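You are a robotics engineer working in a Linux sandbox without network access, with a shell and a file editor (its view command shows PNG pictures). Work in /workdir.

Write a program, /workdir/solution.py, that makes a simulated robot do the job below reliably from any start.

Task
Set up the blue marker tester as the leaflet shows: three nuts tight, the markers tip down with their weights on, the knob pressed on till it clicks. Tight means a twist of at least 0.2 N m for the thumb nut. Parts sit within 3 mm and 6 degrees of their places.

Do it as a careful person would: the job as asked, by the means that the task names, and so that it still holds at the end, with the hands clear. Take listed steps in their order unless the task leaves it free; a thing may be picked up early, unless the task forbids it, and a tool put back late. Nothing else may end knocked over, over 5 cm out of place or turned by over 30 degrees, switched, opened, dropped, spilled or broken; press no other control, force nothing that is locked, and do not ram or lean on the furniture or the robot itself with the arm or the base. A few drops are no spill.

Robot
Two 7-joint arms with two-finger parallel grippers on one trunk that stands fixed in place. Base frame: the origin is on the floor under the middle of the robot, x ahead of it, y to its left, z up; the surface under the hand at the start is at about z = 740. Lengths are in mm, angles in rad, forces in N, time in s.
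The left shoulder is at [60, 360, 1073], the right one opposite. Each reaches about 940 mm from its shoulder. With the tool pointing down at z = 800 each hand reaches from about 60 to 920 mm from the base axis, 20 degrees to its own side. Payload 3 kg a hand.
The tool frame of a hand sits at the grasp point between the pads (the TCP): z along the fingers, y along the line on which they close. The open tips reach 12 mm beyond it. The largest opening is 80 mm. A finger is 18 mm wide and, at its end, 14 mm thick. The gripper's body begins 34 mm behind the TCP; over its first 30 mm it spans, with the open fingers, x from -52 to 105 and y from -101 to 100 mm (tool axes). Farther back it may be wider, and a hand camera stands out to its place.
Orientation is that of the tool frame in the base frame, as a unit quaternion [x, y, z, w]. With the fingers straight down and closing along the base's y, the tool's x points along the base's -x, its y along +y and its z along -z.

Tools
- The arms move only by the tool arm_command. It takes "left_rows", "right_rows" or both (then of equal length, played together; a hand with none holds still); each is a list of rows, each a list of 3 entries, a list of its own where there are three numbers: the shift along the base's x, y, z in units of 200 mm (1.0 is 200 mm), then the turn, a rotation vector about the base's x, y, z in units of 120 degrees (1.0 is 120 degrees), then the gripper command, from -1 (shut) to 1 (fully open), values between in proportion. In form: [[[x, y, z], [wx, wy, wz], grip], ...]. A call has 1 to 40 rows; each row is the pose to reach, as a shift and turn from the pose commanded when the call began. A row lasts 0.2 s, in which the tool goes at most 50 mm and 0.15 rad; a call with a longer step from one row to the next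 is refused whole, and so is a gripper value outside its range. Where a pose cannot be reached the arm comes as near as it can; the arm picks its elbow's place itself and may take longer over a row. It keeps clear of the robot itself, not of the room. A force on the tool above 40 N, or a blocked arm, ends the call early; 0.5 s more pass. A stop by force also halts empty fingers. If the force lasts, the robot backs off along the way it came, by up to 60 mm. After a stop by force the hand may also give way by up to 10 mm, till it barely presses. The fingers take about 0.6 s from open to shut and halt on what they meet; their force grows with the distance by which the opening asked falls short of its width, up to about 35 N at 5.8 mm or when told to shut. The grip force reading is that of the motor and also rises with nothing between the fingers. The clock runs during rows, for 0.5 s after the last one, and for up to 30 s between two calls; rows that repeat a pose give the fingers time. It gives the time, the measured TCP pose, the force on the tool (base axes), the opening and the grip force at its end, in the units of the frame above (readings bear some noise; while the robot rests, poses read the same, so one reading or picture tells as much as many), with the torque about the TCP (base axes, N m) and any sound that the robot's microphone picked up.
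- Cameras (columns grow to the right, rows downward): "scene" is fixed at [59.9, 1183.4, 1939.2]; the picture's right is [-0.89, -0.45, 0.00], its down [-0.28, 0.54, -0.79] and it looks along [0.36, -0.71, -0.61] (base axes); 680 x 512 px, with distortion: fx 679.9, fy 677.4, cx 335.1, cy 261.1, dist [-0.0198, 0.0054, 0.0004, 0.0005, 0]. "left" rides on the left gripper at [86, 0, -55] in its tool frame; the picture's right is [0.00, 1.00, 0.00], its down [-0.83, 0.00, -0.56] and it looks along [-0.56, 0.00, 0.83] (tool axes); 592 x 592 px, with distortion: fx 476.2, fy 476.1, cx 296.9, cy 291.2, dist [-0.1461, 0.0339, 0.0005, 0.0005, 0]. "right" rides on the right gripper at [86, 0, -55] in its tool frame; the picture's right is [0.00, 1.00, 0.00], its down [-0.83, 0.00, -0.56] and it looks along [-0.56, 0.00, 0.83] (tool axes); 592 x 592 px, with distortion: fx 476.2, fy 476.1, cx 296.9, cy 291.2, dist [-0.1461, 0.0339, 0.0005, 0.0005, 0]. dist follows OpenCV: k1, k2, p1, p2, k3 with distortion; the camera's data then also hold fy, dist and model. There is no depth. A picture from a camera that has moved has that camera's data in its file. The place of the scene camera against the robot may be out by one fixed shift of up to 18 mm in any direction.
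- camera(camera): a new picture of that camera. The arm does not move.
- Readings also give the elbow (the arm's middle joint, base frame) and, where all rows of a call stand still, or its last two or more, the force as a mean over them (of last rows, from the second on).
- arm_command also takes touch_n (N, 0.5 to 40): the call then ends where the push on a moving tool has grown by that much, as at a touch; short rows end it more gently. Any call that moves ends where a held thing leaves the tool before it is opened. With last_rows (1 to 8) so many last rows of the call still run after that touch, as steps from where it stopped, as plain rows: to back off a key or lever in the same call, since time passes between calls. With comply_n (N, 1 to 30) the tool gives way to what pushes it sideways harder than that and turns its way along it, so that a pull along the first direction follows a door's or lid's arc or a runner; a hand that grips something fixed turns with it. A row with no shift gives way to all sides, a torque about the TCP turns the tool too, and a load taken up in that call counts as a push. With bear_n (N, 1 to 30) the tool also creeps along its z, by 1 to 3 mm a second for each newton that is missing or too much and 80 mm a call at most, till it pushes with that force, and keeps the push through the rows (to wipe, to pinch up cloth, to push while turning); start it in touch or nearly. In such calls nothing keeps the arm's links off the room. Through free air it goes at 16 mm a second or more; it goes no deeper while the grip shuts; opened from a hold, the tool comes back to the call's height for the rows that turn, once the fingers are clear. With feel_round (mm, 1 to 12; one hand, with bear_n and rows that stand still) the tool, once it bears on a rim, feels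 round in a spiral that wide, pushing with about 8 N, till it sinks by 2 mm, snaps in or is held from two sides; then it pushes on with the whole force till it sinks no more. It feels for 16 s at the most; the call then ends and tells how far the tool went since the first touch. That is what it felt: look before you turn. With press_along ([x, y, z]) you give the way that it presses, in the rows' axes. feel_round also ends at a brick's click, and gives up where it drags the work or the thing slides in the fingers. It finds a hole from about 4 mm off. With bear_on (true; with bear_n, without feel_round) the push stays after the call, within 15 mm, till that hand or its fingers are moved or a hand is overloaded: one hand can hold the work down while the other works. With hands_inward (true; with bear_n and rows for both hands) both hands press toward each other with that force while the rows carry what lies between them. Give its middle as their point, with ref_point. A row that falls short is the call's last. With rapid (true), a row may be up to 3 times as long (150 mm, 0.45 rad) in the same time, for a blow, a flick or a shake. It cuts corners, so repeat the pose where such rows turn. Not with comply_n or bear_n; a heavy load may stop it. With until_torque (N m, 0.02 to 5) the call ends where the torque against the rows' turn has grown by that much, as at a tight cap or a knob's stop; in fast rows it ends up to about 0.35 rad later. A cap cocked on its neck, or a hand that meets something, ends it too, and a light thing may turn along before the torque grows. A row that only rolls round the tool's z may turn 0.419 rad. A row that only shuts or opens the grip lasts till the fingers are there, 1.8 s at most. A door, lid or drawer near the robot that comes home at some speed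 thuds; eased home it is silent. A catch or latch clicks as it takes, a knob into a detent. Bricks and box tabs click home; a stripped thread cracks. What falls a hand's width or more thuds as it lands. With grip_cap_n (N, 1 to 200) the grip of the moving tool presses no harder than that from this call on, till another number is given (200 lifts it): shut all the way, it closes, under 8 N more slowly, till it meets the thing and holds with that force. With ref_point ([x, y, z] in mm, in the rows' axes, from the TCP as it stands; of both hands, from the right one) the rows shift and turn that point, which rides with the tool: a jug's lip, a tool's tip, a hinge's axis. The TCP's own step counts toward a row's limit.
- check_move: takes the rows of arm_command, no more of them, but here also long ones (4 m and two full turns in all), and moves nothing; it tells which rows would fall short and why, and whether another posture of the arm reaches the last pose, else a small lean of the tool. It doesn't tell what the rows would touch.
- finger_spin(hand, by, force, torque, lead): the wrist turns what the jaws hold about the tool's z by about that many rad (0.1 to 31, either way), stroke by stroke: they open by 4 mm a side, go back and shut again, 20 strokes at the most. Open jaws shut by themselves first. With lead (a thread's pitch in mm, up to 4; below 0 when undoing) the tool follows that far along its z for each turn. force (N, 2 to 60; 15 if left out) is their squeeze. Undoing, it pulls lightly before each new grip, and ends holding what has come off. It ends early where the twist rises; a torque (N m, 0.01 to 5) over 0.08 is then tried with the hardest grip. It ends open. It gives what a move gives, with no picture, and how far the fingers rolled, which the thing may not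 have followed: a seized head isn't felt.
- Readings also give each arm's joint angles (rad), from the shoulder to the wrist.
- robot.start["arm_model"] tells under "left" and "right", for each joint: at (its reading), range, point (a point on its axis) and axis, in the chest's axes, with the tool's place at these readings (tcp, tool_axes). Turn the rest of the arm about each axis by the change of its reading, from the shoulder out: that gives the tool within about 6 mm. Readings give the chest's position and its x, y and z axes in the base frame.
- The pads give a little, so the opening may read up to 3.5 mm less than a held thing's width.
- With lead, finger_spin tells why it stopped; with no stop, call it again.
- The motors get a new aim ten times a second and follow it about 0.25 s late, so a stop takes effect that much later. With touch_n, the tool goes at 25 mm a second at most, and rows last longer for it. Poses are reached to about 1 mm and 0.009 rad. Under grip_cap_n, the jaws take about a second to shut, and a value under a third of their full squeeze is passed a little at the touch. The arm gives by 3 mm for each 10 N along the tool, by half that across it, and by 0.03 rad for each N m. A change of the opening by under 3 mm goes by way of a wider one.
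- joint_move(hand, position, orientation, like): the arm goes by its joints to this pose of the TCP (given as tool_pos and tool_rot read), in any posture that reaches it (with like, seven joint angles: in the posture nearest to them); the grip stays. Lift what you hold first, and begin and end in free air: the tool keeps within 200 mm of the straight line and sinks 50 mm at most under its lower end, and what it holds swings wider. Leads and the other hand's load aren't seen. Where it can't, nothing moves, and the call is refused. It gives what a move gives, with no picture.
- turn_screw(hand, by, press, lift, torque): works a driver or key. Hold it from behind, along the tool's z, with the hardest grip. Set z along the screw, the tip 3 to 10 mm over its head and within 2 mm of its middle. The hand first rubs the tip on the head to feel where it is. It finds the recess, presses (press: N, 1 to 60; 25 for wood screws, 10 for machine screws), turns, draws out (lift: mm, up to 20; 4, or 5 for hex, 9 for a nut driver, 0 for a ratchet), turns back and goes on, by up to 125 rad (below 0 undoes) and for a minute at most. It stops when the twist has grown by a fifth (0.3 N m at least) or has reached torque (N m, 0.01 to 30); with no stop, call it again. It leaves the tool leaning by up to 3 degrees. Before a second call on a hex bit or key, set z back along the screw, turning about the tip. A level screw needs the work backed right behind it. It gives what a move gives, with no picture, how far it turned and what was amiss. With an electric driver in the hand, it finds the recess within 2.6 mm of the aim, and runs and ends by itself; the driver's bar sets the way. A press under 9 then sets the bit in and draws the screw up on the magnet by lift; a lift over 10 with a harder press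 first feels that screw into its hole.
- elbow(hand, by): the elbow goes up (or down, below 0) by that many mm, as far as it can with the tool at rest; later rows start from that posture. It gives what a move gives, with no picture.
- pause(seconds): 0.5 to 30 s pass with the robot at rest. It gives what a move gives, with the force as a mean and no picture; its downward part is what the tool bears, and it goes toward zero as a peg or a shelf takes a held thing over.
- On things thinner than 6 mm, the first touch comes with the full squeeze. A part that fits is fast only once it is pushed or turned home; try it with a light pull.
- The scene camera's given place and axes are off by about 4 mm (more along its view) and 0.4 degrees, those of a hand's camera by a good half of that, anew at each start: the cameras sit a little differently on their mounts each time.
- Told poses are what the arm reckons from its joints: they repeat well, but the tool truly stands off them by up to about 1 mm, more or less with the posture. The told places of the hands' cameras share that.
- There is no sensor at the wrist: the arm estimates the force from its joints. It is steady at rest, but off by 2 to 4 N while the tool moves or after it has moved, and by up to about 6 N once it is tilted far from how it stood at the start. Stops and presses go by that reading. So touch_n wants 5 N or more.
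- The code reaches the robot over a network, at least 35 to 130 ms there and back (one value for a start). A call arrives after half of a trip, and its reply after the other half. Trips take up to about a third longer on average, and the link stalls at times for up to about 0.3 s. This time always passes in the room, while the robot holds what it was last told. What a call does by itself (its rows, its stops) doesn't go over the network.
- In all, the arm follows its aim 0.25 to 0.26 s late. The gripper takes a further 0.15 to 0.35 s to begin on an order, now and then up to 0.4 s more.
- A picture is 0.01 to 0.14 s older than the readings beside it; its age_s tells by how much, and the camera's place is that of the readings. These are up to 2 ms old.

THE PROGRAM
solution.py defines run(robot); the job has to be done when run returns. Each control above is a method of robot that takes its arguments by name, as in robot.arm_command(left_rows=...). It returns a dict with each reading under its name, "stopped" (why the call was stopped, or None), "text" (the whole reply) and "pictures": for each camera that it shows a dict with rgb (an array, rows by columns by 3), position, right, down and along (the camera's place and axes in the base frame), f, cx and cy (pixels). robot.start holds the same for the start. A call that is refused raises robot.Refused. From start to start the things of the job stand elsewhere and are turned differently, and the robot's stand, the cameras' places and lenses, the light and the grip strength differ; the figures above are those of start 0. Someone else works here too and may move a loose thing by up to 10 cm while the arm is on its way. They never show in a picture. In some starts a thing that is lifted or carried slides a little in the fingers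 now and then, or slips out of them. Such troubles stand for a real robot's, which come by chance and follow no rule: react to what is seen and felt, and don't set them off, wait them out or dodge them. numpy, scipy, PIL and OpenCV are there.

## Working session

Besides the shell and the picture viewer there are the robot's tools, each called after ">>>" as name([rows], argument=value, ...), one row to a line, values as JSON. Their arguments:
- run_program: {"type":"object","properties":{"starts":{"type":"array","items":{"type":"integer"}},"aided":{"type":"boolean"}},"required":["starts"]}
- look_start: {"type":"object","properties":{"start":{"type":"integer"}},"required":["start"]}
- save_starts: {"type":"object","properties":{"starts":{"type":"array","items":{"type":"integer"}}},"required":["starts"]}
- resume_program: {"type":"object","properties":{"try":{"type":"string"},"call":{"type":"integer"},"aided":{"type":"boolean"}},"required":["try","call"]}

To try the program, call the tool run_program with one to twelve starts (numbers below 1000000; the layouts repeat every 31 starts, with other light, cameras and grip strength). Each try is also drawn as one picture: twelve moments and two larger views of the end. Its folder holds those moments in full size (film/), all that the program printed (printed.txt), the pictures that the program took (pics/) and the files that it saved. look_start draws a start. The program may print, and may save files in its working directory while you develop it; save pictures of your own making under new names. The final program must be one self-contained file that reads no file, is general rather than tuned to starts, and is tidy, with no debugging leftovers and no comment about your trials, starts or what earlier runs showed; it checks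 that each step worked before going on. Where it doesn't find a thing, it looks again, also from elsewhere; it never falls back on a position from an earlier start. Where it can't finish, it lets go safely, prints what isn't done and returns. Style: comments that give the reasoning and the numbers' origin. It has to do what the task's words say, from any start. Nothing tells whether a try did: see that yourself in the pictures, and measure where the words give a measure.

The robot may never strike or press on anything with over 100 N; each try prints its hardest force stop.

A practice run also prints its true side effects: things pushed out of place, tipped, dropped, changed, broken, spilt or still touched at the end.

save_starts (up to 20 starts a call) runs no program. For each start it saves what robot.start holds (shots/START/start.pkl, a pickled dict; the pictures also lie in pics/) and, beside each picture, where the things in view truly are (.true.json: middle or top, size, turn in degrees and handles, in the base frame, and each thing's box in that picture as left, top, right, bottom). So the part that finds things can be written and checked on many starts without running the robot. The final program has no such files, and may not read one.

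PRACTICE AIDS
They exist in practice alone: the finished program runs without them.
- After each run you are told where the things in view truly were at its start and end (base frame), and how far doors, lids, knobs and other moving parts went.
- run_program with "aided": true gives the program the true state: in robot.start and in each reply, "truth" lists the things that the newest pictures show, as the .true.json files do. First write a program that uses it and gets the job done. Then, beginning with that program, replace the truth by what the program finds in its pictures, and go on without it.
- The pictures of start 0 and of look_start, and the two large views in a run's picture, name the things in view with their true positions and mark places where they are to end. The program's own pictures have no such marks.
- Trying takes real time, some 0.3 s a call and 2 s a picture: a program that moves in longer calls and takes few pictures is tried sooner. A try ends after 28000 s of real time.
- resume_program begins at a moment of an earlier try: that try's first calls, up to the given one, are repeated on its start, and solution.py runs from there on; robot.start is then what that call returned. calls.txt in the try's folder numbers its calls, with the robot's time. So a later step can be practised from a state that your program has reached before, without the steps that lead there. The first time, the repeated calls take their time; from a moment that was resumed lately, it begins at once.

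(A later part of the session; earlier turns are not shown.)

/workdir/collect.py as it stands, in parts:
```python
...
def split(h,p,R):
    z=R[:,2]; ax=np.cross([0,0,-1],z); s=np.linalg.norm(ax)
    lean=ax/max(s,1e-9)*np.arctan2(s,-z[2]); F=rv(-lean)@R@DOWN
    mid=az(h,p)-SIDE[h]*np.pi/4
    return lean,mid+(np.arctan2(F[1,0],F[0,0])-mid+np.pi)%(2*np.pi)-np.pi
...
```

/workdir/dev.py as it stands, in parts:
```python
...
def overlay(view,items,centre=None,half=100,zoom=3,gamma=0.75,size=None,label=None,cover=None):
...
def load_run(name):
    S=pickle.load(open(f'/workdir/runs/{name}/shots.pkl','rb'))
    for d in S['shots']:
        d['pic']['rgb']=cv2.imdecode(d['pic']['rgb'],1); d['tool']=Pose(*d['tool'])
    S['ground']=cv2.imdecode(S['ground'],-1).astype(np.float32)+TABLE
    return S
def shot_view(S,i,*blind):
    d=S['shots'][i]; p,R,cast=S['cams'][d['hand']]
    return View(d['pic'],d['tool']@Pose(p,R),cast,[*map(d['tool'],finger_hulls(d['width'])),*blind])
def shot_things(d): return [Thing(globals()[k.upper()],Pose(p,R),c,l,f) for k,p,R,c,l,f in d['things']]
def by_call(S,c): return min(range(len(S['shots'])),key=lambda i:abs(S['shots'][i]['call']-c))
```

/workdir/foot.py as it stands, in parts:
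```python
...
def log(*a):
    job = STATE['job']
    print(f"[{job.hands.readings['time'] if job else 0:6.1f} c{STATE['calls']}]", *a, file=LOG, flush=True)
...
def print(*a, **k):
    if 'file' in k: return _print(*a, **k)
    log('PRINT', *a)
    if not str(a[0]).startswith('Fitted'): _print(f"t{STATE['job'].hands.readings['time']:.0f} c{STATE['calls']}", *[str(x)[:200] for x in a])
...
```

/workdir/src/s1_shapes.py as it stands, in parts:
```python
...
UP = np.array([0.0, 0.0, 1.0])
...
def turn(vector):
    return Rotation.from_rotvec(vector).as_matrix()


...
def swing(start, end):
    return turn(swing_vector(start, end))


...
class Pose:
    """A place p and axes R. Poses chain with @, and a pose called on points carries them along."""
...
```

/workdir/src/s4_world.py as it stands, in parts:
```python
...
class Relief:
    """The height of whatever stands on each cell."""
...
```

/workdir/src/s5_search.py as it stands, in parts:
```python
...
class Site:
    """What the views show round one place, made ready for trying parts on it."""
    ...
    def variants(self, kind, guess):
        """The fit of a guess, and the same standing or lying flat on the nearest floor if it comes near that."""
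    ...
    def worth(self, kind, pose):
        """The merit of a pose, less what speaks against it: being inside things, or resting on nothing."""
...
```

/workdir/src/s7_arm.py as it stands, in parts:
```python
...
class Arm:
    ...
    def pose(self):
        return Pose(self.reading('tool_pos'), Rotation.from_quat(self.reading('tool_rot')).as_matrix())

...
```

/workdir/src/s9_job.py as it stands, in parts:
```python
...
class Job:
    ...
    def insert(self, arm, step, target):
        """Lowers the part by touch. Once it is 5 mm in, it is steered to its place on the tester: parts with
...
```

```bash
cd /workdir; cat src/s5_search.py; cat dev.py
```

```text
# ---------------------------------------------------------------- finding small parts

CHANCE = 0.33  # how well an edge of a wrong guess matches a cluttered picture


def sphere_of_axes(step=15):
    axes = []
    for tilt in np.radians(np.arange(0, 181, step)):
        for a in np.linspace(0, 2 * np.pi, max(1, round(360 / step * np.sin(tilt))), endpoint=False):
            axes.append([np.sin(tilt) * np.cos(a), np.sin(tilt) * np.sin(a), np.cos(tilt)])
    return np.array(axes)


AXES = sphere_of_axes()
# A long part stands or lies about level, and its heading has to be tried more finely.
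LONG_AXES = np.array([UP, *(axis for axis in sphere_of_axes(4.5) if abs(axis[2]) < 0.1)])


def underside(kind, axes):
    """How far a turned part reaches below its middle when its axis points these ways."""
    r, h = kind.shape.bodies[0].outline.T
    up = np.asarray(axes)[..., 2:]
    return np.max(r * np.sqrt(np.maximum(1 - up ** 2, 0)) - h * up, axis=-1)


def explained(view, things, relief):
    """The pixels at which the edges of things that are already known lie."""
    mask = np.zeros(view.usable.shape, np.uint8)
    for thing in things:
        points, ways = thing.kind.shape.edges(thing.pose, view.eye)
        shown = view.shows(points) & ~relief.hides(points, view.eye)
        ends = view.project(points[shown, None] + ways[shown, None] * thing.kind.shape.step * [[-0.6], [0.6]])
        cv2.polylines(mask, list(ends.round().astype(np.int32)), False, 1)
    return grown(mask > 0, 2.3)


def busy_spots(views, things, relief, zone, wanted):
    """Places in the zone round which the views agree on edges that no known thing accounts for."""
    floor = cv2.morphologyEx(relief.heights, cv2.MORPH_OPEN, disc_kernel(8))
    points = raised(CELLS[zone], floor[zone] + 12)
    total, count = np.zeros((2,) + zone.shape, np.float32)
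    for view in views:
        strays = cv2.GaussianBlur(view.crests[0] ** 3 * ~explained(view, things, relief), (0, 0), 1.2)
        uv = view.project(points)
        shown = view.pixel(view.usable, uv)
        shown[shown] = ~relief.hides(points[shown], view.eye)
        total[zone] += shown * np.minimum(view.pixel(strays, uv), 0.3)
        count[zone] += shown
    kernel = disc_kernel(8).astype(np.float32)
    busy = cv2.GaussianBlur(cv2.filter2D(total, -1, kernel) / (cv2.filter2D(count, -1, kernel) + kernel.sum() / 2), (0, 0), 1.5)
    rows, cols = np.nonzero((busy == grown(busy, 6)) & (busy > 0.015) & zone)
    peaks = CELLS[rows, cols][np.argsort(-busy[rows, cols])]
    # A long part gives several peaks, none of them at its middle.
    middles = [pose.p[:2] for kind in (PILLAR, MARKER) if kind in wanted for pose in
               footprint_matches(kind, busy * zone, 0 * busy, range(0, 180, 10), lying=True, count=18)]
    spots = []
    for xy in [*middles, *peaks]:
        spot = np.r_[xy, floor[cell_of(xy)] + 12]
        if np.mean(relief.at(spot + 12 * AXES) > spot[2]) < 0.4 and all(np.linalg.norm(spot - other) > 10 for other in spots):
            spots.append(spot)
    return spots[:len(wanted) + 14 + len(middles) // 3]


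def best_views(views, centre, relief, count=5):
    """The nearest of the views that show a place well."""
    probes = centre + 9 * np.r_[np.eye(3), -np.eye(3)[:2]]
    worth = [np.mean(view.shows(probes) & ~relief.hides(probes, view.eye)) ** 2 / np.linalg.norm(view.eye - centre)
             for view in views]
    return [views[i] for i in np.argsort(worth)[::-1][:count] if worth[i] > 0.25 * max(worth)]


class Site:
    """What the views show round one place, made ready for trying parts on it."""

    def __init__(self, views, centre, things, relief, reach):
        self.centre, self.relief = np.array(centre, float), relief
        self.views = [view.closer(self.centre, reach) for view in best_views(views, self.centre, relief)]
        near = [thing for thing in things if np.linalg.norm(thing.pose.p - centre) < thing.kind.size + reach + 50]
        self.taken = [explained(view, near, relief) for view in self.views]
        self.ridges = [self.ridge_stack(view, taken) for view, taken in zip(self.views, self.taken)]
        self.solid, self.props = cv2.erode(relief.heights, disc_kernel(1)), grown(relief.heights, 2)
        self.bearing = cv2.morphologyEx(self.props, cv2.MORPH_CLOSE, np.ones((13, 13), np.uint8))
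        heights = relief.at(self.centre + 13 * AXES)
        self.floors = np.unique(np.round(np.percentile(heights[heights < heights.min() + 22], [5, 95])))

    @staticmethod
    def ridge_stack(view, taken):
        """Per edge direction and pixel: what an edge there adds to a guess."""
        clear, angle = view.crests
        stack = []
        for way in range(WAYS):
            fitting = clear * np.clip((np.cos(2 * (angle - way * np.pi / WAYS)) - 0.4) / 0.45, 0, 1)
            near = np.maximum(grown(fitting, 1), 0.7 * grown(fitting, 2.3)) - CHANCE
            stack.append(np.where(taken, np.minimum(near, 0.1), near) * view.usable)
        return np.array(stack, np.float32)

    def tone_share(self, tone, pose=None, kind=None):
        """The share of a part's pixels (or of those round the centre) that have the tone."""
        points = self.centre + 6 * AXES if pose is None else pose(0.8 * kind.shape.skin(4))
        hits = [view.pixel(view.tone(tone), view.project(points))[view.shows(points) & ~self.relief.hides(points, view.eye)]
                for view in self.views]
        return np.concatenate(hits + [[False]]).mean()

    def guesses(self, kind, reach, count=6):
        """The best poses on a grid of places and axes, each resting on a floor that there is here."""
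        axes = LONG_AXES if kind.size > 30 else AXES
        steps = np.arange(-reach, reach + 0.1, 1.5)
        shifts = np.array(list(itertools.product(steps, steps, self.floors - self.floors[0])))
        centres = raised(np.tile(self.centre[:2], (len(axes), 1)), self.floors[0] + underside(kind, axes))
        edges, counted = kind.shape.aspects
        scores = np.zeros((len(axes), len(shifts)), np.float32)
        for view, ridges in zip(self.views, self.ridges):
            sight = unit(view.eye - centres)
            cosine = np.clip((sight * axes).sum(1), -1, 1)
            across = unit(sight - cosine[:, None] * axes)
            frames = np.stack([across, np.cross(axes, across), axes], 1)
            aspect = np.round(np.degrees(np.arccos(cosine)) / 10).astype(int)
            points, ways = edges[aspect, :, :3] @ frames + centres[:, None], edges[aspect, :, 3:] @ frames
            uv = view.project(points)
            way = way_index(view.normals(points, ways, uv))
            shown = counted[aspect] & ~self.relief.hides(points, view.eye)
            size = ridges.shape[1]
            at = way * size ** 2 + uv.round().astype(int) @ [1, size]
            moves = (view.project(self.centre + shifts) - view.project(self.centre)).round().astype(int) @ [1, size]
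            for i in range(len(axes)):
                scores[i] += ridges.take(at[i, shown[i], None] + moves, mode='clip').sum(0)
        poses, best = [], scores.max(1)
        while len(poses) < count and best.max() > -np.inf:
            i = np.argmax(best)
            poses.append(Pose(centres[i] + shifts[np.argmax(scores[i])], swing(UP, axes[i])))
            best[axes @ axes[i] > np.cos(np.radians(25))] = -np.inf
        return poses

    def merit(self, kind, pose):
        """By how many mm of edge per view a pose matches better than chance."""
        total = 0.0
        for view, taken in zip(self.views, self.taken):
            points, uv, normals = view.outline(kind.shape, pose, self.relief)
            if len(points):
                gap, clear = view.nearest_edges(uv, normals, 2)
                match = clear * np.exp(-(gap / 1.5) ** 2) - CHANCE
                total += np.where(view.pixel(taken, uv), np.minimum(match, 0.1), match).sum()
        return total * kind.shape.step / max(len(self.views), 1)

    def variants(self, kind, guess):
        """The fit of a guess, and the same standing or lying flat on the nearest floor if it comes near that."""
        pose = fit(kind.shape, guess, self.views, [2, 2, 0.7, 8, 8, 8], (3, 2, 2, 1.5), self.relief)[0]
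        yield pose
        flat = 90 * round(pose.tilt / 90)
        if abs(pose.tilt - flat) < 24:
            axis = unit(pose.axis * ([1, 1, 0] if flat == 90 else UP))
            middles = self.floors + underside(kind, axis)
            pose = Pose(pose.p, swing(UP, axis)).at_height(middles[np.argmin(np.abs(middles - pose.p[2]))])
            yield fit(kind.shape, pose, self.views, [2, 2, 0, 0, 0, 8], (4, 3, 2, 1.5), self.relief)[0]

    def worth(self, kind, pose):
        """The merit of a pose, less what speaks against it: being inside things, or resting on nothing."""
        points = pose(kind.shape.skin(4))
        sunk = np.mean(self.solid[cell_of(points)] > points[:, 2] + 3)
        if abs(pose.tilt - 90 * round(pose.tilt / 90)) > 0.1:
            propped = np.any(self.props[cell_of(points)] > np.maximum(points[:, 2], self.floors[0] + 5) - 3)
            doubt = 8 if propped else 25
        else:
            doubt = 0 if self.bearing[cell_of(pose.p)] > points[:, 2].min() - 3 else 50
        return self.merit(kind, pose) - 400 * sunk - doubt

    def identify(self, kind, reach, expected=None):
        """The best pose of a part of this kind here, and its worth, to which the right colour adds up to 40.
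        A pose that points as the expected one does is favoured."""
        guesses = self.guesses(kind, reach) + [expected] * (expected is not None)
        found = [(self.worth(kind, pose), pose) for guess in guesses for pose in self.variants(kind, guess)]
        worth, pose = max(found, key=lambda entry: entry[0] + 25 * (
            expected is not None and degrees_between(entry[1].axis, expected.axis) < 15))
        return worth + 80 * (min(self.tone_share(kind.tone, pose, kind), 0.7) - 0.2), pose


SURE, LIKELY = 55, 20  # worths at which a part is taken at once, and for want of a better one


def haunted(ghosts, kind, pose):
    return any(ghost.kind is kind and np.linalg.norm(ghost.pose.p - pose.p) < 12 for ghost in ghosts)


def find_parts(views, known, ground, wanted, ghosts):
    """Looks for a part of each kind in the list. Those that are sure go first, since what they explain
    brings their neighbours out. ghosts: places where a closer look has found nothing; they come last."""
    zone = ~grown(ground > TABLE, 5)
    wanted, found, tried = list(wanted), [], {}
    while wanted:
        things = known + found
        relief = Relief(ground, things)
        offers = []
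        for spot in busy_spots(views, things, relief, zone, wanted):
            key = tuple(spot), sum(np.linalg.norm(thing.pose.p - spot) < 55 for thing in found)
            if key not in tried:
                site = Site(views, spot, things, relief, 22 + max(kind.size for kind in wanted))
                tried[key] = [(*site.identify(kind, 12), kind) for kind in dict.fromkeys(wanted)
                              if site.views and site.tone_share(kind.tone) > 0.1]
            offers += [(min(worth, LIKELY + 1) if haunted(ghosts, kind, pose) else worth, pose, kind)
                       for worth, pose, kind in tried[key]]
        fresh = []
        for worth, pose, kind in sorted(offers, key=lambda offer: -offer[0]):
            gaps = [np.linalg.norm(thing.pose.p - pose.p) for thing in found + fresh]
            if kind in wanted and min(gaps, default=99) > 17 and worth > (SURE if fresh else LIKELY):
                fresh.append(Thing(kind, pose))
                wanted.remove(kind)
        if not fresh:
            break
        found += fresh
    return found


def colour_shares(views, pose, relief):
    """How much of the band at a marker's upper end has each colour."""
    points = pose(np.outer(np.arange(38, 63, 3), UP))
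    shares = {tone: np.concatenate([view.pixel(view.tone(tone), view.project(points))[
        view.shows(points) & ~relief.hides(points, view.eye)] for view in best_views(views, points[4], relief)] + [[False]]).mean()
        for tone in ('red', 'blue')}
    return {**shares, 'black': 1 - max(shares.values())}
import glob,pickle,time,sys
from dv import *
for _f in sorted(glob.glob('/workdir/src/s*.py')): exec(compile(open(_f).read(),_f,'exec'))
np.set_printoptions(precision=2,suppress=True,linewidth=200)
def told(p): 
    U,_,V=np.linalg.svd(np.array([p['right'],p['down'],p['along']]).T); return Pose(p['position'],U@V)
def toolpose(d): return Pose(d['state'][d['hand']+'_tool_pos'],Rot.from_quat(d['state'][d['hand']+'_tool_rot']).as_matrix())
def overlay(view,items,centre=None,half=100,zoom=3,gamma=0.75,size=None,label=None,cover=None):
    im=view.rgb
    if centre is None: c=np.array([296,296]); half=296
    else: c=np.clip(view.project(centre),-200,800).round().astype(int)
    if size: zoom=size/(2*half)
    M=np.array([[zoom,0,(half-c[0]+.5)*zoom-.5],[0,zoom,(half-c[1]+.5)*zoom-.5]],float); n=int(round(2*half*zoom))
    o=cv2.warpAffine(im,M,(n,n),flags=cv2.INTER_CUBIC); o=(255*(o/max(np.percentile(o,99.5),60)).clip(0,1)**gamma).astype(np.uint8).copy()
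    for k,(shape,pose) in enumerate(items):
        _,uv,_=view.outline(shape,pose,cover)
        for q in uv@M[:,:2].T+M[:,2]: cv2.circle(o,(int(q[0]*16),int(q[1]*16)),14,[(255,0,255),(255,255,0),(0,255,255)][k%3],-1,cv2.LINE_AA,4)
    if label: cv2.putText(o,label,(3,14),0,0.45,(255,255,255))
    return o
def tpose(t):
    return Pose(t['centre'],about_z(t['yaw']))
MOUNTS={k:Pose(*v) for k,v in pickle.load(open('/workdir/mounts0.pkl','rb')).items()}
def views_of(n,D,mounts=None):
    casts={h:colour_cast([d['pic'] for d in D[:12] if d['hand']==h]) for h in ('left','right') if any(d['hand']==h for d in D[:12])}
    out=[]
    for d in D:
        tool=toolpose(d); h=d['hand']
        out.append(View(d['pic'],tool@(mounts[h] if mounts else MOUNTS[n,h]),casts[h],[tool(p) for p in finger_hulls(d['state'][h+'_grip_width'])]))
    return out
def load_run(name):
    S=pickle.load(open(f'/workdir/runs/{name}/shots.pkl','rb'))
    for d in S['shots']:
        d['pic']['rgb']=cv2.imdecode(d['pic']['rgb'],1); d['tool']=Pose(*d['tool'])
    S['ground']=cv2.imdecode(S['ground'],-1).astype(np.float32)+TABLE
    return S
def shot_view(S,i,*blind):
    d=S['shots'][i]; p,R,cast=S['cams'][d['hand']]
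    return View(d['pic'],d['tool']@Pose(p,R),cast,[*map(d['tool'],finger_hulls(d['width'])),*blind])
def shot_things(d): return [Thing(globals()[k.upper()],Pose(p,R),c,l,f) for k,p,R,c,l,f in d['things']]
def by_call(S,c): return min(range(len(S['shots'])),key=lambda i:abs(S['shots'][i]['call']-c))
```

```bash
cd /workdir; export OMP_NUM_THREADS=1; cat > /tmp/w1.py <<'E'
import sys; sys.path.insert(0,'/workdir')
from dev import *
S=load_run('037_start16')
ims=[]
for c in (56,67,461,516):
    i=by_call(S,c); d=S['shots'][i]; v=shot_view(S,i)
    ts=[t for t in d['truth'] if 'load weight' in t['name']]
    print(c,i,[(t['centre'],t['tilt'],t.get('yaw')) for t in ts])
    t=min(ts,key=lambda t:np.linalg.norm(np.array(t['centre'])-([590,-180,753] if c==56 else [484,-59,754] if c<500 else [488,-152,754])))
    ims.append(overlay(v,[],np.array(t['centre'],float),half=55,size=400,label=str(c)))
for c in (83,94):
    i=by_call(S,c); d=S['shots'][i]; v=shot_view(S,i)
    ims.append(overlay(v,[],np.array([799,-182,754.] if c==83 else [456,-264,754.]),half=55,size=400,label=str(c)))
Image.fromarray(np.vstack([np.hstack(ims[:3]),np.hstack(ims[3:])])).save('/workdir/v/w1.png')
E
python /tmp/w1.py
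```

```text
56 18 [([590.0, -180.0, 753.0], 90, -94.0), ([797.0, -182.0, 754.0], 0, -25.0), ([485.0, 31.0, 754.0], 0, 29.0)]
67 19 [([481.0, -59.0, 754.0], 180, 40.0), ([797.0, -182.0, 754.0], 0, -25.0), ([485.0, 31.0, 754.0], 0, 29.0)]
461 84 [([481.0, -59.0, 754.0], 180, 40.0), ([455.0, -265.0, 754.0], 0, 36.0), ([485.0, 31.0, 754.0], 0, 29.0)]
516 104 [([487.0, -152.0, 754.0], 180, 32.0), ([455.0, -265.0, 754.0], 0, 36.0), ([485.0, 31.0, 754.0], 0, 29.0)]
```

View /workdir/v/w1.png

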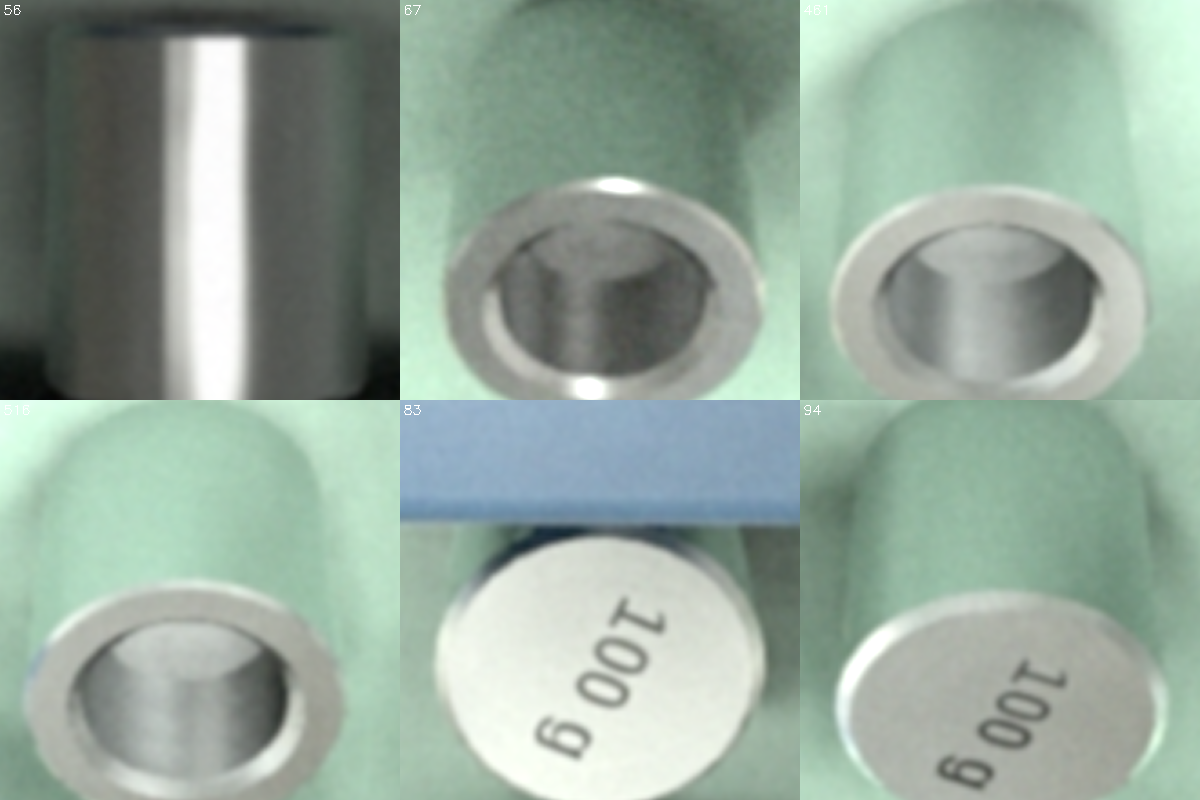

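```bash
cd /workdir; export OMP_NUM_THREADS=1; kill 8718 8734; cat > /tmp/w2.py <<'E'
import sys; sys.path.insert(0,'/workdir')
from dev import *
import re,collections
NAMES={'ring': 'thrust ring', 'nut': 'thumb nut', 'bush': 'guide bush', 'weight': 'load weight', 'knob': 'knob'}
res=collections.defaultdict(list)
for run in sorted(glob.glob('/workdir/runs/03[67]_*/shots.pkl')):
    name=run.split('/')[-2]; S=load_run(name)
    for l in open(f'/workdir/runs/{name}/log.txt'):
        m=re.match(r'\[.* c(\d+)\] examine: (\w+) was \[(.*?)\] T\S+ seen \[(.*?)\] T(\S+) err .* trueT(\d+)',l)
        if not m or m[2] not in ('weight','nut','bush','knob'): continue
        c=int(m[1]); p=np.array(m[4].split(),float); T=float(m[5]); tt=int(m[6])
        if p[2]>775 or T not in (0,180) or 5<tt<175: continue
        i=by_call(S,c); d=S['shots'][i]
        if d['held']: continue
        things=shot_things(d); kind=globals()[m[2].upper()]
        th=min((t for t in things if t.kind is kind),key=lambda t:np.linalg.norm(t.pose.p-p))
        others=[t for t in things if t is not th]
        site=Site([shot_view(S,i)],p,others,Relief(S['ground'],others),kind.size+22)
        if not site.views: continue
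        w=[]
        for sgn in (1,-1):
            g=Pose(p,swing(UP,UP*sgn) if sgn>0 else turn([np.pi,0,0]))
            w.append(max(site.worth(kind,q) for q in site.variants(kind,g)))
        res[m[2],tt>90].append((round(w[0]-w[1]),name[-7:],c))
for k,v in sorted(res.items()):
    v.sort(); print(k,len(v),[x[0] for x in v])
E
python /tmp/w2.py; grep 'FAIL\|STUCK\|\[X' /tmp/mc.txt | cut -c1-900
```

```text
('bush', False) 49 [71, 92, 96, 99, 99, 101, 108, 109, 112, 117, 120, 120, 121, 122, 122, 122, 123, 125, 128, 129, 130, 133, 134, 135, 135, 135, 136, 136, 136, 137, 137, 138, 138, 138, 138, 139, 140, 141, 144, 145, 145, 146, 147, 152, 153, 154, 154, 162, 165]
('knob', False) 1 [110]
('nut', False) 37 [65, 66, 70, 70, 70, 70, 73, 74, 76, 77, 77, 78, 79, 79, 79, 79, 80, 81, 81, 82, 83, 84, 86, 86, 88, 89, 90, 90, 91, 95, 96, 99, 100, 101, 106, 108, 113]
('weight', False) 44 [14, 28, 32, 34, 36, 39, 39, 40, 41, 43, 43, 44, 45, 47, 47, 47, 47, 47, 48, 49, 49, 49, 49, 49, 49, 49, 50, 50, 50, 52, 52, 52, 52, 53, 55, 55, 55, 56, 56, 56, 57, 58, 58, 71]
('weight', True) 6 [-7, -6, -5, -3, 0, 18]
13: Rbush:r0/0 Rnut:r0/0 Rbar:l0/3 Rmarker:r-55/15 Rbush:r42/16 <bush [897. 116.] l37/8 0s 862,136@37 2s> Rbush:l-15/6 |77s| MOVE knob [ 805. -253.]>[ 757. -269.] Rdisc:r0/2 Rdisc:r0/2 Rdisc:r0/2 Rdisc:r0/2 Rdisc:r0/2 Rdisc:r0/2 Rdisc:r0/2 Rdisc:r0/2 Rdisc:r0/2 Rdisc:r0/2 Rdisc:r0/2 Rdisc:r0/2 Rdisc:r0/2 Rdisc:r0/2 FAIL the knob (r90/0) (l225/0) (r225/0) marker:r-42/13 176s
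```

```bash
cd /workdir; cat src/s6_plan.py
```

```text
# ---------------------------------------------------------------- where a hand can be

SIDES = {'left': 1, 'right': -1}
DOWN = np.diag([-1.0, 1.0, -1.0])  # the tool's axes with the fingers straight down
# From the arm's model: the wrist's centre lies 207 mm behind the grasp point and 88 mm toward the
# shoulder. Upper arm and forearm together span 719 mm; 4 mm are kept in hand.
WRIST_BACK, WRIST_ASIDE, UPPER_ARM, FOREARM, SPAN = 207, 88, 327, 393, 715
RELEASE = 10  # mm by which the fingers open to let go
ROLL_FREEDOM = 138  # degrees to either side of the last joint's middle; it has 164

# The hand's bulk in the tool frame: palm, body, sensor box, camera with its stalk, wrist link and handle.
HAND = Shape(Box((-20, -102, -62), (20, 102, -35)), Box((-31, -102, -110), (31, 102, -62)),
             Box((-52, -17, -82), (-28, 17, -46)), Box((78, -15, -84), (112, 15, -53)),
             Box((30, -10, -105), (85, 10, -72)), pin(45, -200, -110), Box((-22, -90, -155), (22, -25, -115)))


@functools.cache
def fingers(shut, wide):
    """The room that the fingers sweep between two openings."""
    sections = (9, 0.5, 14, -8, 12), (10, 2, 21, -17, -8), (11, 2, 28, -35, -17)
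    return Shape(*(Box((-x, min(ys), back), (x, max(ys), front)) for x, inner, outer, back, front in sections
                   for ys in np.outer([1, -1], [shut / 2 + inner, wide / 2 + outer])))


def shoulder(side):
    return np.array([60.0, 360.0 * SIDES[side], 1073.0])


def nearer_side(point):
    return min(SIDES, key=lambda side: np.linalg.norm(point - shoulder(side)))


def wrist_centres(side, ps, Rs):
    z = Rs[..., 2]
    back = ps - WRIST_BACK * z
    toward = shoulder(side) - back
    return back, back + WRIST_ASIDE * unit(toward - (toward * z).sum(-1, keepdims=True) * z)


def stretch(side, ps, Rs):
    return np.linalg.norm(wrist_centres(side, ps, Rs)[1] - shoulder(side), axis=-1)


def lean_and_roll(side, ps, Rs):
    """Splits the tool's turn into its lean from straight down (a level rotation vector), its yaw, and that
    yaw less the one at which the last joint stands in the middle of its range."""
    z = Rs[..., 2]
    lean = unit(np.cross(-UP, z)) * np.arccos(np.clip(-z[..., 2:], -1, 1))
    level = turn(-lean) @ Rs @ DOWN
    out = ps - shoulder(side)
    middle = np.arctan2(out[..., 1], out[..., 0]) - SIDES[side] * np.pi / 4
    roll = (np.arctan2(level[..., 1, 0], level[..., 0, 0]) - middle + np.pi) % (2 * np.pi) - np.pi
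    return lean, middle + roll, roll


BALL = 60 * sphere_of_axes(18)
BALL = BALL[BALL[:, 2] < 1]


def arm_points(side, ps, Rs):
    """Points on the underside of wrist and forearm. The arm picks its elbow itself, so only half of the
    elbow's possible rise is counted on. The forearm bulges toward the robot's middle."""
    back, wrist = wrist_centres(side, ps, Rs)
    home = shoulder(side) - wrist
    span = np.linalg.norm(home, axis=-1, keepdims=True)
    rise = 0.5 * np.arccos(np.clip((FOREARM ** 2 + span ** 2 - UPPER_ARM ** 2) / (2 * FOREARM * span), -1, 1))
    forearm = unit(unit(home) + UP * np.tan(rise))
    inward = unit(np.cross(UP, home)) * SIDES[side]
    centres = np.stack([back - 12 * Rs[..., 2], wrist, wrist + 70 * inward, wrist + 70 * inward + 80 * forearm,
                        wrist + 90 * forearm, wrist + 180 * forearm], 1)
    return (centres[:, :, None] + BALL).reshape(len(ps), -1, 3)


def posture_prices(side, ps, Rs, rise):
    """What speaks against each of these tool poses; infinite where the arm can't be there or rise from there."""
    lean, _, roll = lean_and_roll(side, ps, Rs)
    lean, roll = np.degrees(np.linalg.norm(lean, axis=1)), np.degrees(np.abs(roll))
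    span = np.maximum(stretch(side, ps, Rs), stretch(side, ps + rise * UP, Rs))
    price = (lean / 22) ** 2 + (roll / 110) ** 4 + (np.maximum(span - 700, 0) / 15) ** 2 + 6 * np.abs(Rs[:, 2, 1])
    return np.where((span < SPAN) & (roll < ROLL_FREEDOM) & (lean < 56), price, np.inf)


class Room:
    """The relief, grown sideways by about 1, 3, 6 and 12 mm, to tell how freely a hand can be somewhere."""
    PRICES = np.array([np.inf, 9, 3, 1, 0])  # for clearing none, one ... all of them

    def __init__(self, relief):
        self.layers = np.stack([grown(relief.heights, radius) for radius in (0, 1, 2.5, 5.5)], -1)

    def sinking(self, side, ps, Rs, shut, wide, load=None, every=1):
        """Per pose and layer: how deep the hand is in it. The finger tips keep 1.5 mm over what is below
        them, the rest 4 mm."""
        groups = [(fingers(shut, wide).skin(4.6), 1.5), (HAND.skin(12), 4)] + ([] if load is None else [(load, 0)])
        clouds = [(points[::every] @ Rs.transpose(0, 2, 1) + ps[:, None], gap) for points, gap in groups]
        clouds.append((arm_points(side, ps, Rs)[:, ::every], 4))
        return np.max([(self.layers[cell_of(cloud)] - cloud[..., 2:]).max(1) + gap for cloud, gap in clouds], axis=0)

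    def cheapest(self, side, ps, Rs, prices, shut, wides, bound):
        """The best of some priced tool poses once the room is counted in, if it is under the bound: its
        price, the pose, and the opening that has room there."""
        best = bound, None, None
        for extra, wide in zip((0, 3), wides):
            able = np.flatnonzero(prices + extra < best[0])
            if len(able):
                able = able[self.sinking(side, ps[able], Rs[able], shut, wide, every=17)[:, 0] <= 0]
            for batch in np.array_split(able[np.argsort(prices[able])], len(able) // 6 + 1):
                if not len(batch) or prices[batch[0]] + extra >= best[0]:
                    break
                sinking = self.sinking(side, ps[batch], Rs[batch], shut, wide)
                if np.abs(Rs[batch, 2, 1]).max() > 0.05:
                    above = ps[batch] + 18 * approach(Rs[batch])
                    sinking = np.maximum(sinking, self.sinking(side, above, Rs[batch], shut, wide))
                total = prices[batch] + extra + self.PRICES[(sinking <= 0).sum(1)]
                i = np.argmin(total)
                if total[i] < best[0]:
                    best = total[i], Pose(ps[batch[i]], Rs[batch[i]]), wide
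        return best


def approach(Rs):
    """The steepest way out of a grasp that keeps the part between the open fingers."""
    closing = Rs[..., 1]
    return unit(UP - closing * closing[..., 2:])


def between(side, start, end, shares):
    """Tool poses on the way from start to end. The yaw goes round the way that the last joint can."""
    leans, yaws, _ = lean_and_roll(side, np.array([start.p, end.p]), np.array([start.R, end.R]))
    weights = np.c_[1 - shares, shares]
    return weights @ [start.p, end.p], turn(weights @ leans) @ turn(np.outer(weights @ yaws, UP)) @ DOWN


def sweep(side, start, end):
    """The mm and the radians between two tool poses."""
    leans, yaws, _ = lean_and_roll(side, np.array([start.p, end.p]), np.array([start.R, end.R]))
    return np.linalg.norm(end.p - start.p), np.linalg.norm(leans[1] - leans[0]) + abs(yaws[1] - yaws[0])


def hop(room, side, start, end, shut, wide, load):
    """The lowest way up, across and down that keeps 14 mm above everything: the mm by which it is out
    of reach, and its two corners."""
    length, angle = sweep(side, start, end)
    shares = np.linspace(0, 1, int(max(length / 12, angle / 0.08)) + 2)
    lifts = np.maximum(room.sinking(side, *between(side, start, end, shares), shut, wide, load)[:, -1] + 14, 0)
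    slopes = np.arange(-300, 301, 5.0)
    firsts = np.max(lifts - slopes[:, None] * shares, axis=1)
    seconds = firsts + slopes
    beyond = sum(np.maximum(stretch(side, pose.p + np.outer(rises, UP), pose.R) - max(SPAN, stretch(side, pose.p, pose.R)), 0)
                 for pose, rises in ((start, firsts), (end, seconds)))
    i = np.argmin(firsts ** 2 + seconds ** 2 + 1e5 * beyond)
    return beyond[i], [start.shifted(firsts[i] * UP), end.shifted(seconds[i] * UP)]


def within_reach(side, pose, span):
    """The pose, drawn toward the shoulder as far as need be."""
    while stretch(side, pose.p, pose.R) > span:
        pose = pose.shifted(2 * unit((shoulder(side) - pose.p) * [1, 1, 0]))
    return pose


def route(room, side, start, end, *bulk):
    """The corners of a free way. Where the arm can't rise high enough for the straight one, it goes round
    by a point nearer to its shoulder."""
    beyond, corners = hop(room, side, start, end, *bulk)
    for distance, angle, anchor in itertools.product((60, 130), (0, 45, -45, 90, -90), (end, start)):
        if beyond < 1:
            break
        via = anchor.shifted(about_z(angle) @ unit((shoulder(side) - anchor.p) * [1, 1, 0]) * distance)
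        (one, there), (other, on) = hop(room, side, start, via, *bulk), hop(room, side, via, end, *bulk)
        if one + other < beyond and stretch(side, via.p, via.R) < SPAN:
            beyond, corners = one + other, there + on
    return [within_reach(side, corner, SPAN + 2) for corner in corners]


def vantage(room, relief, side, tool, opening, centre, earlier=(), load=None):
    """A pose near the tool's, turned like it or with the fingers straight down, from which the camera
    sees a place from close by, past the things round it, and from another side than the earlier views.
    A hand with a load stays turned as it is, and has only the upper part of its picture free."""
    upright = turn(UP * lean_and_roll(side, tool.p, tool.R)[1]) @ DOWN
    turns, rows = ((tool.R, upright), (-0.1, 0.05, 0.2, 0.35)) if load is None else ((tool.R,), (-0.4, -0.25, -0.1, 0.05))
    rays = unit([(x, y, 1) for x in (-0.35, 0, 0.35) for y in rows])
    Rs = np.array([R for R in turns for _ in range(4 * len(rays))])
    sights = np.concatenate([distance * rays @ (R @ NOMINAL_MOUNT.R).T for R in turns for distance in (150, 190, 240, 300)])
    ps = centre - sights - Rs @ NOMINAL_MOUNT.p
    worth = np.array([np.mean(~relief.hides(centre + 0.2 * BALL * [1, 1, -1], centre - sight)) for sight in sights])
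    worth -= np.linalg.norm(ps - tool.p, axis=1) / 600 + 3 * np.maximum(unit(sights)[:, 2] + 0.72, 0)
    for view in earlier:
        worth += np.minimum(np.linalg.norm(unit(sights) - unit(centre - view.eye), axis=1), 0.6)
    worth -= 9 * (stretch(side, ps, Rs) > SPAN) + 9 * (room.sinking(side, ps, Rs, opening, opening, load, every=3)[:, -1] > -8)
    i = np.argmax(worth)
    return Pose(ps[i], Rs[i]) if worth[i] > -5 else within_reach(side, tool.shifted(60 * UP), SPAN)


# ---------------------------------------------------------------- grasps

@dataclass(eq=False)
class Grasp:
    tool: Pose    # in the part's frame
    pitch: float  # degrees between the fingers and the part's axis
    price: float


@functools.cache
def grasps(kind):
    """Ways to pinch a part across its axis, the surest first: those in which the pads cover much of it."""
    low, high = kind.zone
    axis = np.outer(np.arange(low + 0.25, high, 0.5), UP)
    across = Pose(R=about_z(90 * (kind is BAR)))
    skin = across.inverse()(kind.shape.skin(4))
    pitches = [3, 6, 10, 15, 20, 25, 31, 37, 42, 47, 55]
    pitches += [72, 90, 108] * (kind not in (DISC, BAR)) + [125, 133, 140, 160, 175] * (kind in SMALL_KINDS)
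    found = []
    for pitch in [0, *pitches, *np.negative(pitches).tolist()]:
        R = turn([0, np.radians(pitch), 0]) @ DOWN
        # The finger tips' corners are 12 mm beyond the grasp point and 9 mm beside it. They must clear
        # the table, whether the part stands on it, lies on it or is upside down.
        along, aside = np.abs(R[[2, 0]]) @ [9, 0, 12] + 1.8
        spread = np.array([0, 2.5, 5, 9, 13, 16.2, -4])
        if abs(pitch) < 60:
            heights = (DISC_FACE if kind is DISC else max(kind.bottom, high - 38)) + along + spread
        else:
            heights = kind.top - along - spread if abs(pitch) > 120 else (low + high) / 2 + np.array([0, -4, 4])
        asides = (0, -20, 20) if kind is BAR else (0, np.sign(pitch) * (aside + 0.2 - kind.width / 2))[:1 + (28 < abs(pitch) < 150)]
        for height, aside in itertools.product(heights, asides):
            tool = Pose([aside, 0, height], R)
            # The pads reach from -9 to 9 across the fingers and from -7.5 to 10 along them.
            x, _, z = tool.inverse()(axis + [aside * (kind is BAR), 0, 0]).T
            covered = 0.5 * np.count_nonzero((np.abs(x) < 8.5) & (z > -7.5) & (z < 10))
            inside = tool.inverse()(skin)
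            if covered >= 4.5 and not (HAND.holds(inside - 4 * UP).any() or
                                       fingers(kind.width + 2, kind.width + 14).holds(inside - 1.5 * UP).any()):
                found.append(Grasp(across @ tool, pitch, 6 * (1 - min(covered / min(high - low, 15), 1)) ** 1.5 + abs(aside) / 10))
    return sorted(found, key=lambda grasp: grasp.price)


def yaws_about(pose, angles, tool):
    frames = pose.R @ turn(np.outer(np.radians(angles), UP))
    return frames @ tool.p + pose.p, frames @ tool.R


def round_about(kind, pose, tool):
    """The tool poses that hold a part this way, from all the sides from which it is alike. If it lies, one of
    them has both fingers at the same height."""
    above = np.degrees(np.arctan2(pose.R[2, 1], pose.R[2, 0])) if kind.turned and 4 < pose.tilt < 176 else 0
    return yaws_about(pose, above + np.arange(0, 360, 7.5 if kind.turned else 180), tool)


def ends_of(thing):
    """The poses that a thing can be taken to have: one that is alike at both ends has two."""
    poses = [thing.pose] + [thing.pose @ Pose(R=DOWN)] * thing.kind.two_ended
    return [pose for pose in poses if not thing.kind.two_ended or pose.tilt < 115]


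@dataclass
class Plan:
    price: float
    picking: float  # the pick's share of the price
    side: str
    grasp: Grasp
    pick: Pose
    opening: float
    place: Pose

    @property
    def source(self):
        return self.pick @ self.grasp.tool.inverse()

    @property
    def target(self):
        return self.place @ self.grasp.tool.inverse()


def plan_move(room, thing, rests, sides=SIDES):
    """The best way to take a thing and set it down, or None. rests gives, for a grasp, groups of tool poses
    in which it may be set down, each with a price and the height from which it has to come."""
    kind, best, options = thing.kind, None, []
    for grasp, side, part in itertools.product(grasps(kind), sides, ends_of(thing)):
        ps, Rs = round_about(kind, part, grasp.tool)
        if Rs[:, 2, 2].min() > -0.55 or (side, grasp.pitch) in thing.barred:
            continue
        picks = ps, Rs, posture_prices(side, ps, Rs, 60)
        for extra, ps, Rs, rise in rests(grasp) if np.isfinite(picks[2].min()) else ():
            places = ps, Rs, posture_prices(side, ps, Rs, rise)
            options.append((grasp.price + extra + picks[2].min() + places[2].min(), extra, side, grasp, picks, places))
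    for least, extra, side, grasp, picks, places in sorted(options, key=lambda option: option[0]):
        bound = best.price - 0.2 if best else 99
        if least >= bound:
            break
        bound -= grasp.price + extra
        picking, pick, opening = room.cheapest(side, *picks, kind.width, kind.width + np.array([14, 7]), bound - places[2].min())
        if pick:
            placing, place, _ = room.cheapest(side, *places, kind.width, [kind.width + RELEASE], bound - picking)
            if place:
                best = Plan(grasp.price + extra + picking + placing, picking, side, grasp, pick, opening, place)
    return best


def seated_at(kind, goal, rise):
    """For plan_move: the part is to be fitted at the goal."""
    return lambda grasp: [((grasp.pitch / 30) ** 2, *round_about(kind, goal, grasp.tool), rise)] * (abs(grasp.pitch) <= kind.lean)


def at_rest(kind, pose):
    """How a part that is let go in this pose comes to rest on the table."""
    axis = unit(pose.axis * ([1, 1, 0] if 45 < pose.tilt < 135 else UP))
    height = TABLE + (underside(kind, axis) if kind.turned else -kind.bottom)
    return Pose(pose.p, swing(pose.axis, axis) @ pose.R).at_height(height)


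def can_be_raised(room, kind, spot, headings, sides):
    """Whether a part that lies at the spot with these headings can be taken to stand it up. For that the
    hand leans halfway toward the part's top, with the camera on its upper side."""
    grasp = next(grasp for grasp in grasps(kind) if grasp.pitch == -47 and grasp.tool.p[0])
    ps, Rs = yaws_about(Pose([*spot, TABLE + kind.width / 2]), headings, Pose(R=turn([0, np.pi / 2, 0])) @ grasp.tool)
    return np.any([(posture_prices(side, ps, Rs, 60) < 6) & (room.sinking(
        side, ps, Rs, kind.width, kind.width + 14, every=3)[:, 2] <= 0) for side in sides], axis=0)


def on_table(room, thing, spots, goal):
    """For plan_move: the part is to stand at one of the spots. One that lies or is upside down may need
    stages for that, and a marker can only lie. Let go within 15 degrees of a rest, a short part rocks into it."""
    kind = thing.kind
    now = min(pose.tilt for pose in ends_of(thing))
    stages = [(90, 0)] if kind is MARKER else [(0, 0), (90, 20), (180, 40)][:1 + (now > 45) + (now > 135)]
    places = []
    for (attitude, extra), (price, spot, yaws) in itertools.product(stages, spots):
        stays = attitude > 0 and abs(attitude - now) < 45
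        price += extra + 10 * thing.moves * stays
        if attitude == 90:
            ready = can_be_raised(room, kind, spot, yaws, SIDES if kind in SMALL_KINDS else [nearer_side(goal)])
            places += [(90, price, spot, yaws[ready]), (90, price + 12 + 12 * stays, spot, yaws[~ready])]
        else:
            places.append((attitude, price, spot, yaws))

    def rests(grasp):
        sign = 1 if grasp.pitch > 0 else -1
        for attitude, price, spot, yaws in places:
            off = abs(grasp.pitch) - attitude
            for slant, drop in itertools.product((0, 8, 15)[:3 if abs(off) > 30 and kind in SMALL_KINDS else 1], (0, 3)):
                if len(yaws) and abs(off) - slant < 56 and (drop == 0 or abs(grasp.pitch) > 30):
                    R = turn([0, -sign * np.radians(attitude + np.sign(off) * slant), 0])
                    height = TABLE + drop + (underside(kind, R[:, 2]) if kind.turned else -kind.bottom)
                    yield (price + (off / 30) ** 2 + slant / 4 + drop,
                           *yaws_about(Pose([*spot, height]), yaws + 180 * (sign > 0), Pose(R=R) @ grasp.tool), 40)
    return rests


def free_spots(relief, kind, near, goal):
    """Bare places for a part, with a price and the yaws at which it fits there: the best one that both hands
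    reach, and the best one for the hand that is nearer to the goal. What the hand must pass over is kept away."""
    clear, tall = relief.clearance(TABLE + 1), relief.clearance(TABLE + 39)
    cells = CELLS[::4, ::4].reshape(-1, 2)
    distances = np.array([np.linalg.norm(cells - shoulder(side)[:2], axis=-1) for side in SIDES])
    nearer = list(SIDES).index(nearer_side(goal))
    long = kind in (BAR, MARKER)
    found = []
    for price, distance in (0, distances.max(0)), (1, distances[nearer]):
        able = cells[(distance < 740) & (distances.min(0) > 400) & (cells[:, 0] > 430)]
        choices = []
        for yaw in (0, 45, 90, 135) if long else (0,):
            along = about_z(yaw)[:2, int(kind is BAR)] * long
            spine = able[:, None] + np.linspace(-1, 1, 15)[:, None] * along * (kind.size - kind.width / 2)
            gap = clear[cell_of(spine)].min(1) - (kind.width / 2 if long else kind.size)
            worth = np.minimum(gap, 38) + 0.2 * np.minimum(tall[cell_of(able)], 130) - 0.02 * np.linalg.norm(able - near[:2], axis=1)
            i = np.argmax(worth - 99 * (gap < 6))
            choices.append((price + (64 - worth[i]) / 10 + 99 * (gap[i] < 6), able[i], np.arange(yaw, 360, 180 if long else 15)))
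        found += sorted(choices, key=lambda choice: choice[0])[:2]
    return found


def plan_strokes(room, nut):
    """The hand that turns a nut best, its first pose, and the degrees that it can then turn clockwise."""
    best = 0, None, None, 0
    for side, pitch in itertools.product(SIDES, (0, 3, -3, 6, -6, 10, -10, 15, -15)):
        R = turn([0, np.radians(pitch), 0]) @ DOWN
        ps, Rs = round_about(NUT, nut, Pose([0, 0, 7.8 + abs(pitch) / 8], R))
        roll = lean_and_roll(side, ps, Rs)[2]
        free = (np.abs(roll) < np.radians(116)) & (stretch(side, ps + 15 * UP, Rs) < SPAN)
        if free.any():
            free[free] = room.sinking(side, ps[free], Rs[free], NUT.width, NUT.width + RELEASE)[:, 2] <= 0
        for is_free, run in itertools.groupby(np.argsort(-roll), key=lambda i: free[i]):
            run = list(run)
            angle = 7.5 * (len(run) - 1)
            # Only a hand that stands straight on the nut may roll fast.
            worth = angle / (1 + 0.3 * abs(pitch)) * is_free
            if worth > best[0]:
                best = worth, side, Pose(ps[run[0]], Rs[run[0]]), angle
    return best[1:]


# ---------------------------------------------------------------- raking

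class Rake:
    """A marker in the hand reaches 110 mm beyond the fingers, into gaps and over the rack. It hooks a part
    by its hole or pushes it from behind. held: the marker's pose in the tool frame."""
    WAYS = np.array([about_z(angle)[:2, 0] for angle in range(0, 360, 15)])
    BACKLASH = 2.5  # mm that the marker goes before it meets the part

    def __init__(self, relief, side, held, thing):
        self.side, self.room, self.start = side, Room(relief), thing.pose.p[:2]
        kind, floor = thing.kind, thing.skin(4)[:, 2].min()
        hooks = kind in (RING, NUT, BUSH) and not 25 < thing.pose.tilt < 155
        # The marker's nose is 5.3 mm in radius. A pushed part veers off, so it is looked at after 30 mm.
        self.behind = 0 if hooks else kind.width / 2 + 5.3 + self.BACKLASH
        self.lengths = (14, 40, 80) if hooks else (12, 20, 30)
        self.height = floor + (7 if hooks and kind is NUT else 3.5)
        self.gaps = relief.clearance(floor + 2) - kind.width / 2
        near = np.min([np.linalg.norm(CELLS - shoulder(side)[:2], axis=-1) for side in SIDES], axis=0)
        open_ground = (self.gaps > 17) & (relief.clearance(TABLE + 39) > 60) & (near < 780)
        self.distances = cv2.distanceTransform((~open_ground).astype(np.uint8), cv2.DIST_L2, 5) * CELL
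        self.arrived = open_ground[cell_of(self.start)]
        slants = np.repeat([0, 12, 24], 24)
        markers = [Pose(R=about_z(15 * i) @ turn([0, np.radians(slant), 0])) for i, slant in enumerate(slants)]
        tools = [marker @ Pose(-MARKER.bottom * UP) @ held.inverse() for marker in markers]
        self.overhangs = np.array([marker.axis[:2] for marker in markers]) * (thing.skin(4)[:, 2].max() - self.height)
        self.ps, self.Rs = np.array([tool.p for tool in tools]), np.array([tool.R for tool in tools])
        self.extras, self.load = slants * (0.25 if hooks else 0.7), held(MARKER.shape.skin(4))
        self.prices = functools.cache(self.prices_at)

    def prices_at(self, x, y):
        """What speaks against each way of holding the marker with its tip here."""
        ps = self.ps + [x, y, self.height]
        prices = self.extras + posture_prices(self.side, ps, self.Rs, 40)
        able = np.isfinite(prices)
        if able.any():
            sinking = self.room.sinking(self.side, ps[able], self.Rs[able], MARKER.width, MARKER.width, self.load, every=3)
            prices[able] += Room.PRICES[(sinking <= 0).sum(1)]
        return prices

    def tips(self, start, end):
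        way = unit(np.subtract(end, start))
        return start - way * self.behind, end - way * (self.behind - self.BACKLASH)

    def plan(self):
        """Searches for the cheapest strokes that take the part to open ground. Gives the tool poses at the
        ends of the first one and the part's place after it, or None."""
        steps = np.arange(2, self.lengths[-1] + 1, 2)
        queue, done = [(0, 0, (tuple(self.start),), None)], set()
        while queue and len(done) < 1500:
            _, spent, places, first = heapq.heappop(queue)
            here = np.array(places[-1])
            if tuple(here // 4) in done:
                continue
            if len(places) > 1:
                tips = self.tips(places[-2], here)
                prices = np.max([self.prices(*np.round(tip / 2) * 2) for tip in np.linspace(*tips, 3)], axis=0)
                # A marker that leans far over the part would come down on top of it.
                prices[self.overhangs @ unit(here - places[-2]) > 7] = np.inf
                i = np.argmin(prices)
                if np.isinf(prices[i]):
                    continue
                spent += prices[i] / 5
                first = first or (*(Pose(self.ps[i] + [*tip, self.height], self.Rs[i]) for tip in tips), here)
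                if not self.distances[cell_of(here)]:
                    return first
            done.add(tuple(here // 4))
            paths = here + self.WAYS[:, None] * steps[:, None]
            gaps = self.gaps[cell_of(paths)]
            # A part may graze a wall, and one that lies against or on something must move away from it.
            free = np.minimum.accumulate(gaps >= np.minimum(self.gaps[cell_of(here)] - 1 + 0.4 * steps, -1.5), axis=1)
            rubbing = np.cumsum(np.clip(4 - gaps, 0, 6), axis=1) / 40
            for way, length in itertools.product(range(len(self.WAYS)), self.lengths):
                if free[way, (k := length // 2 - 1)]:
                    price = spent + 3 + length / 50 + rubbing[way, k]
                    guess = 6 * self.distances[cell_of(paths[way, k])] / self.lengths[-1]
                    heapq.heappush(queue, (price + guess, price, (*places, tuple(paths[way, k])), first))
        return None
```

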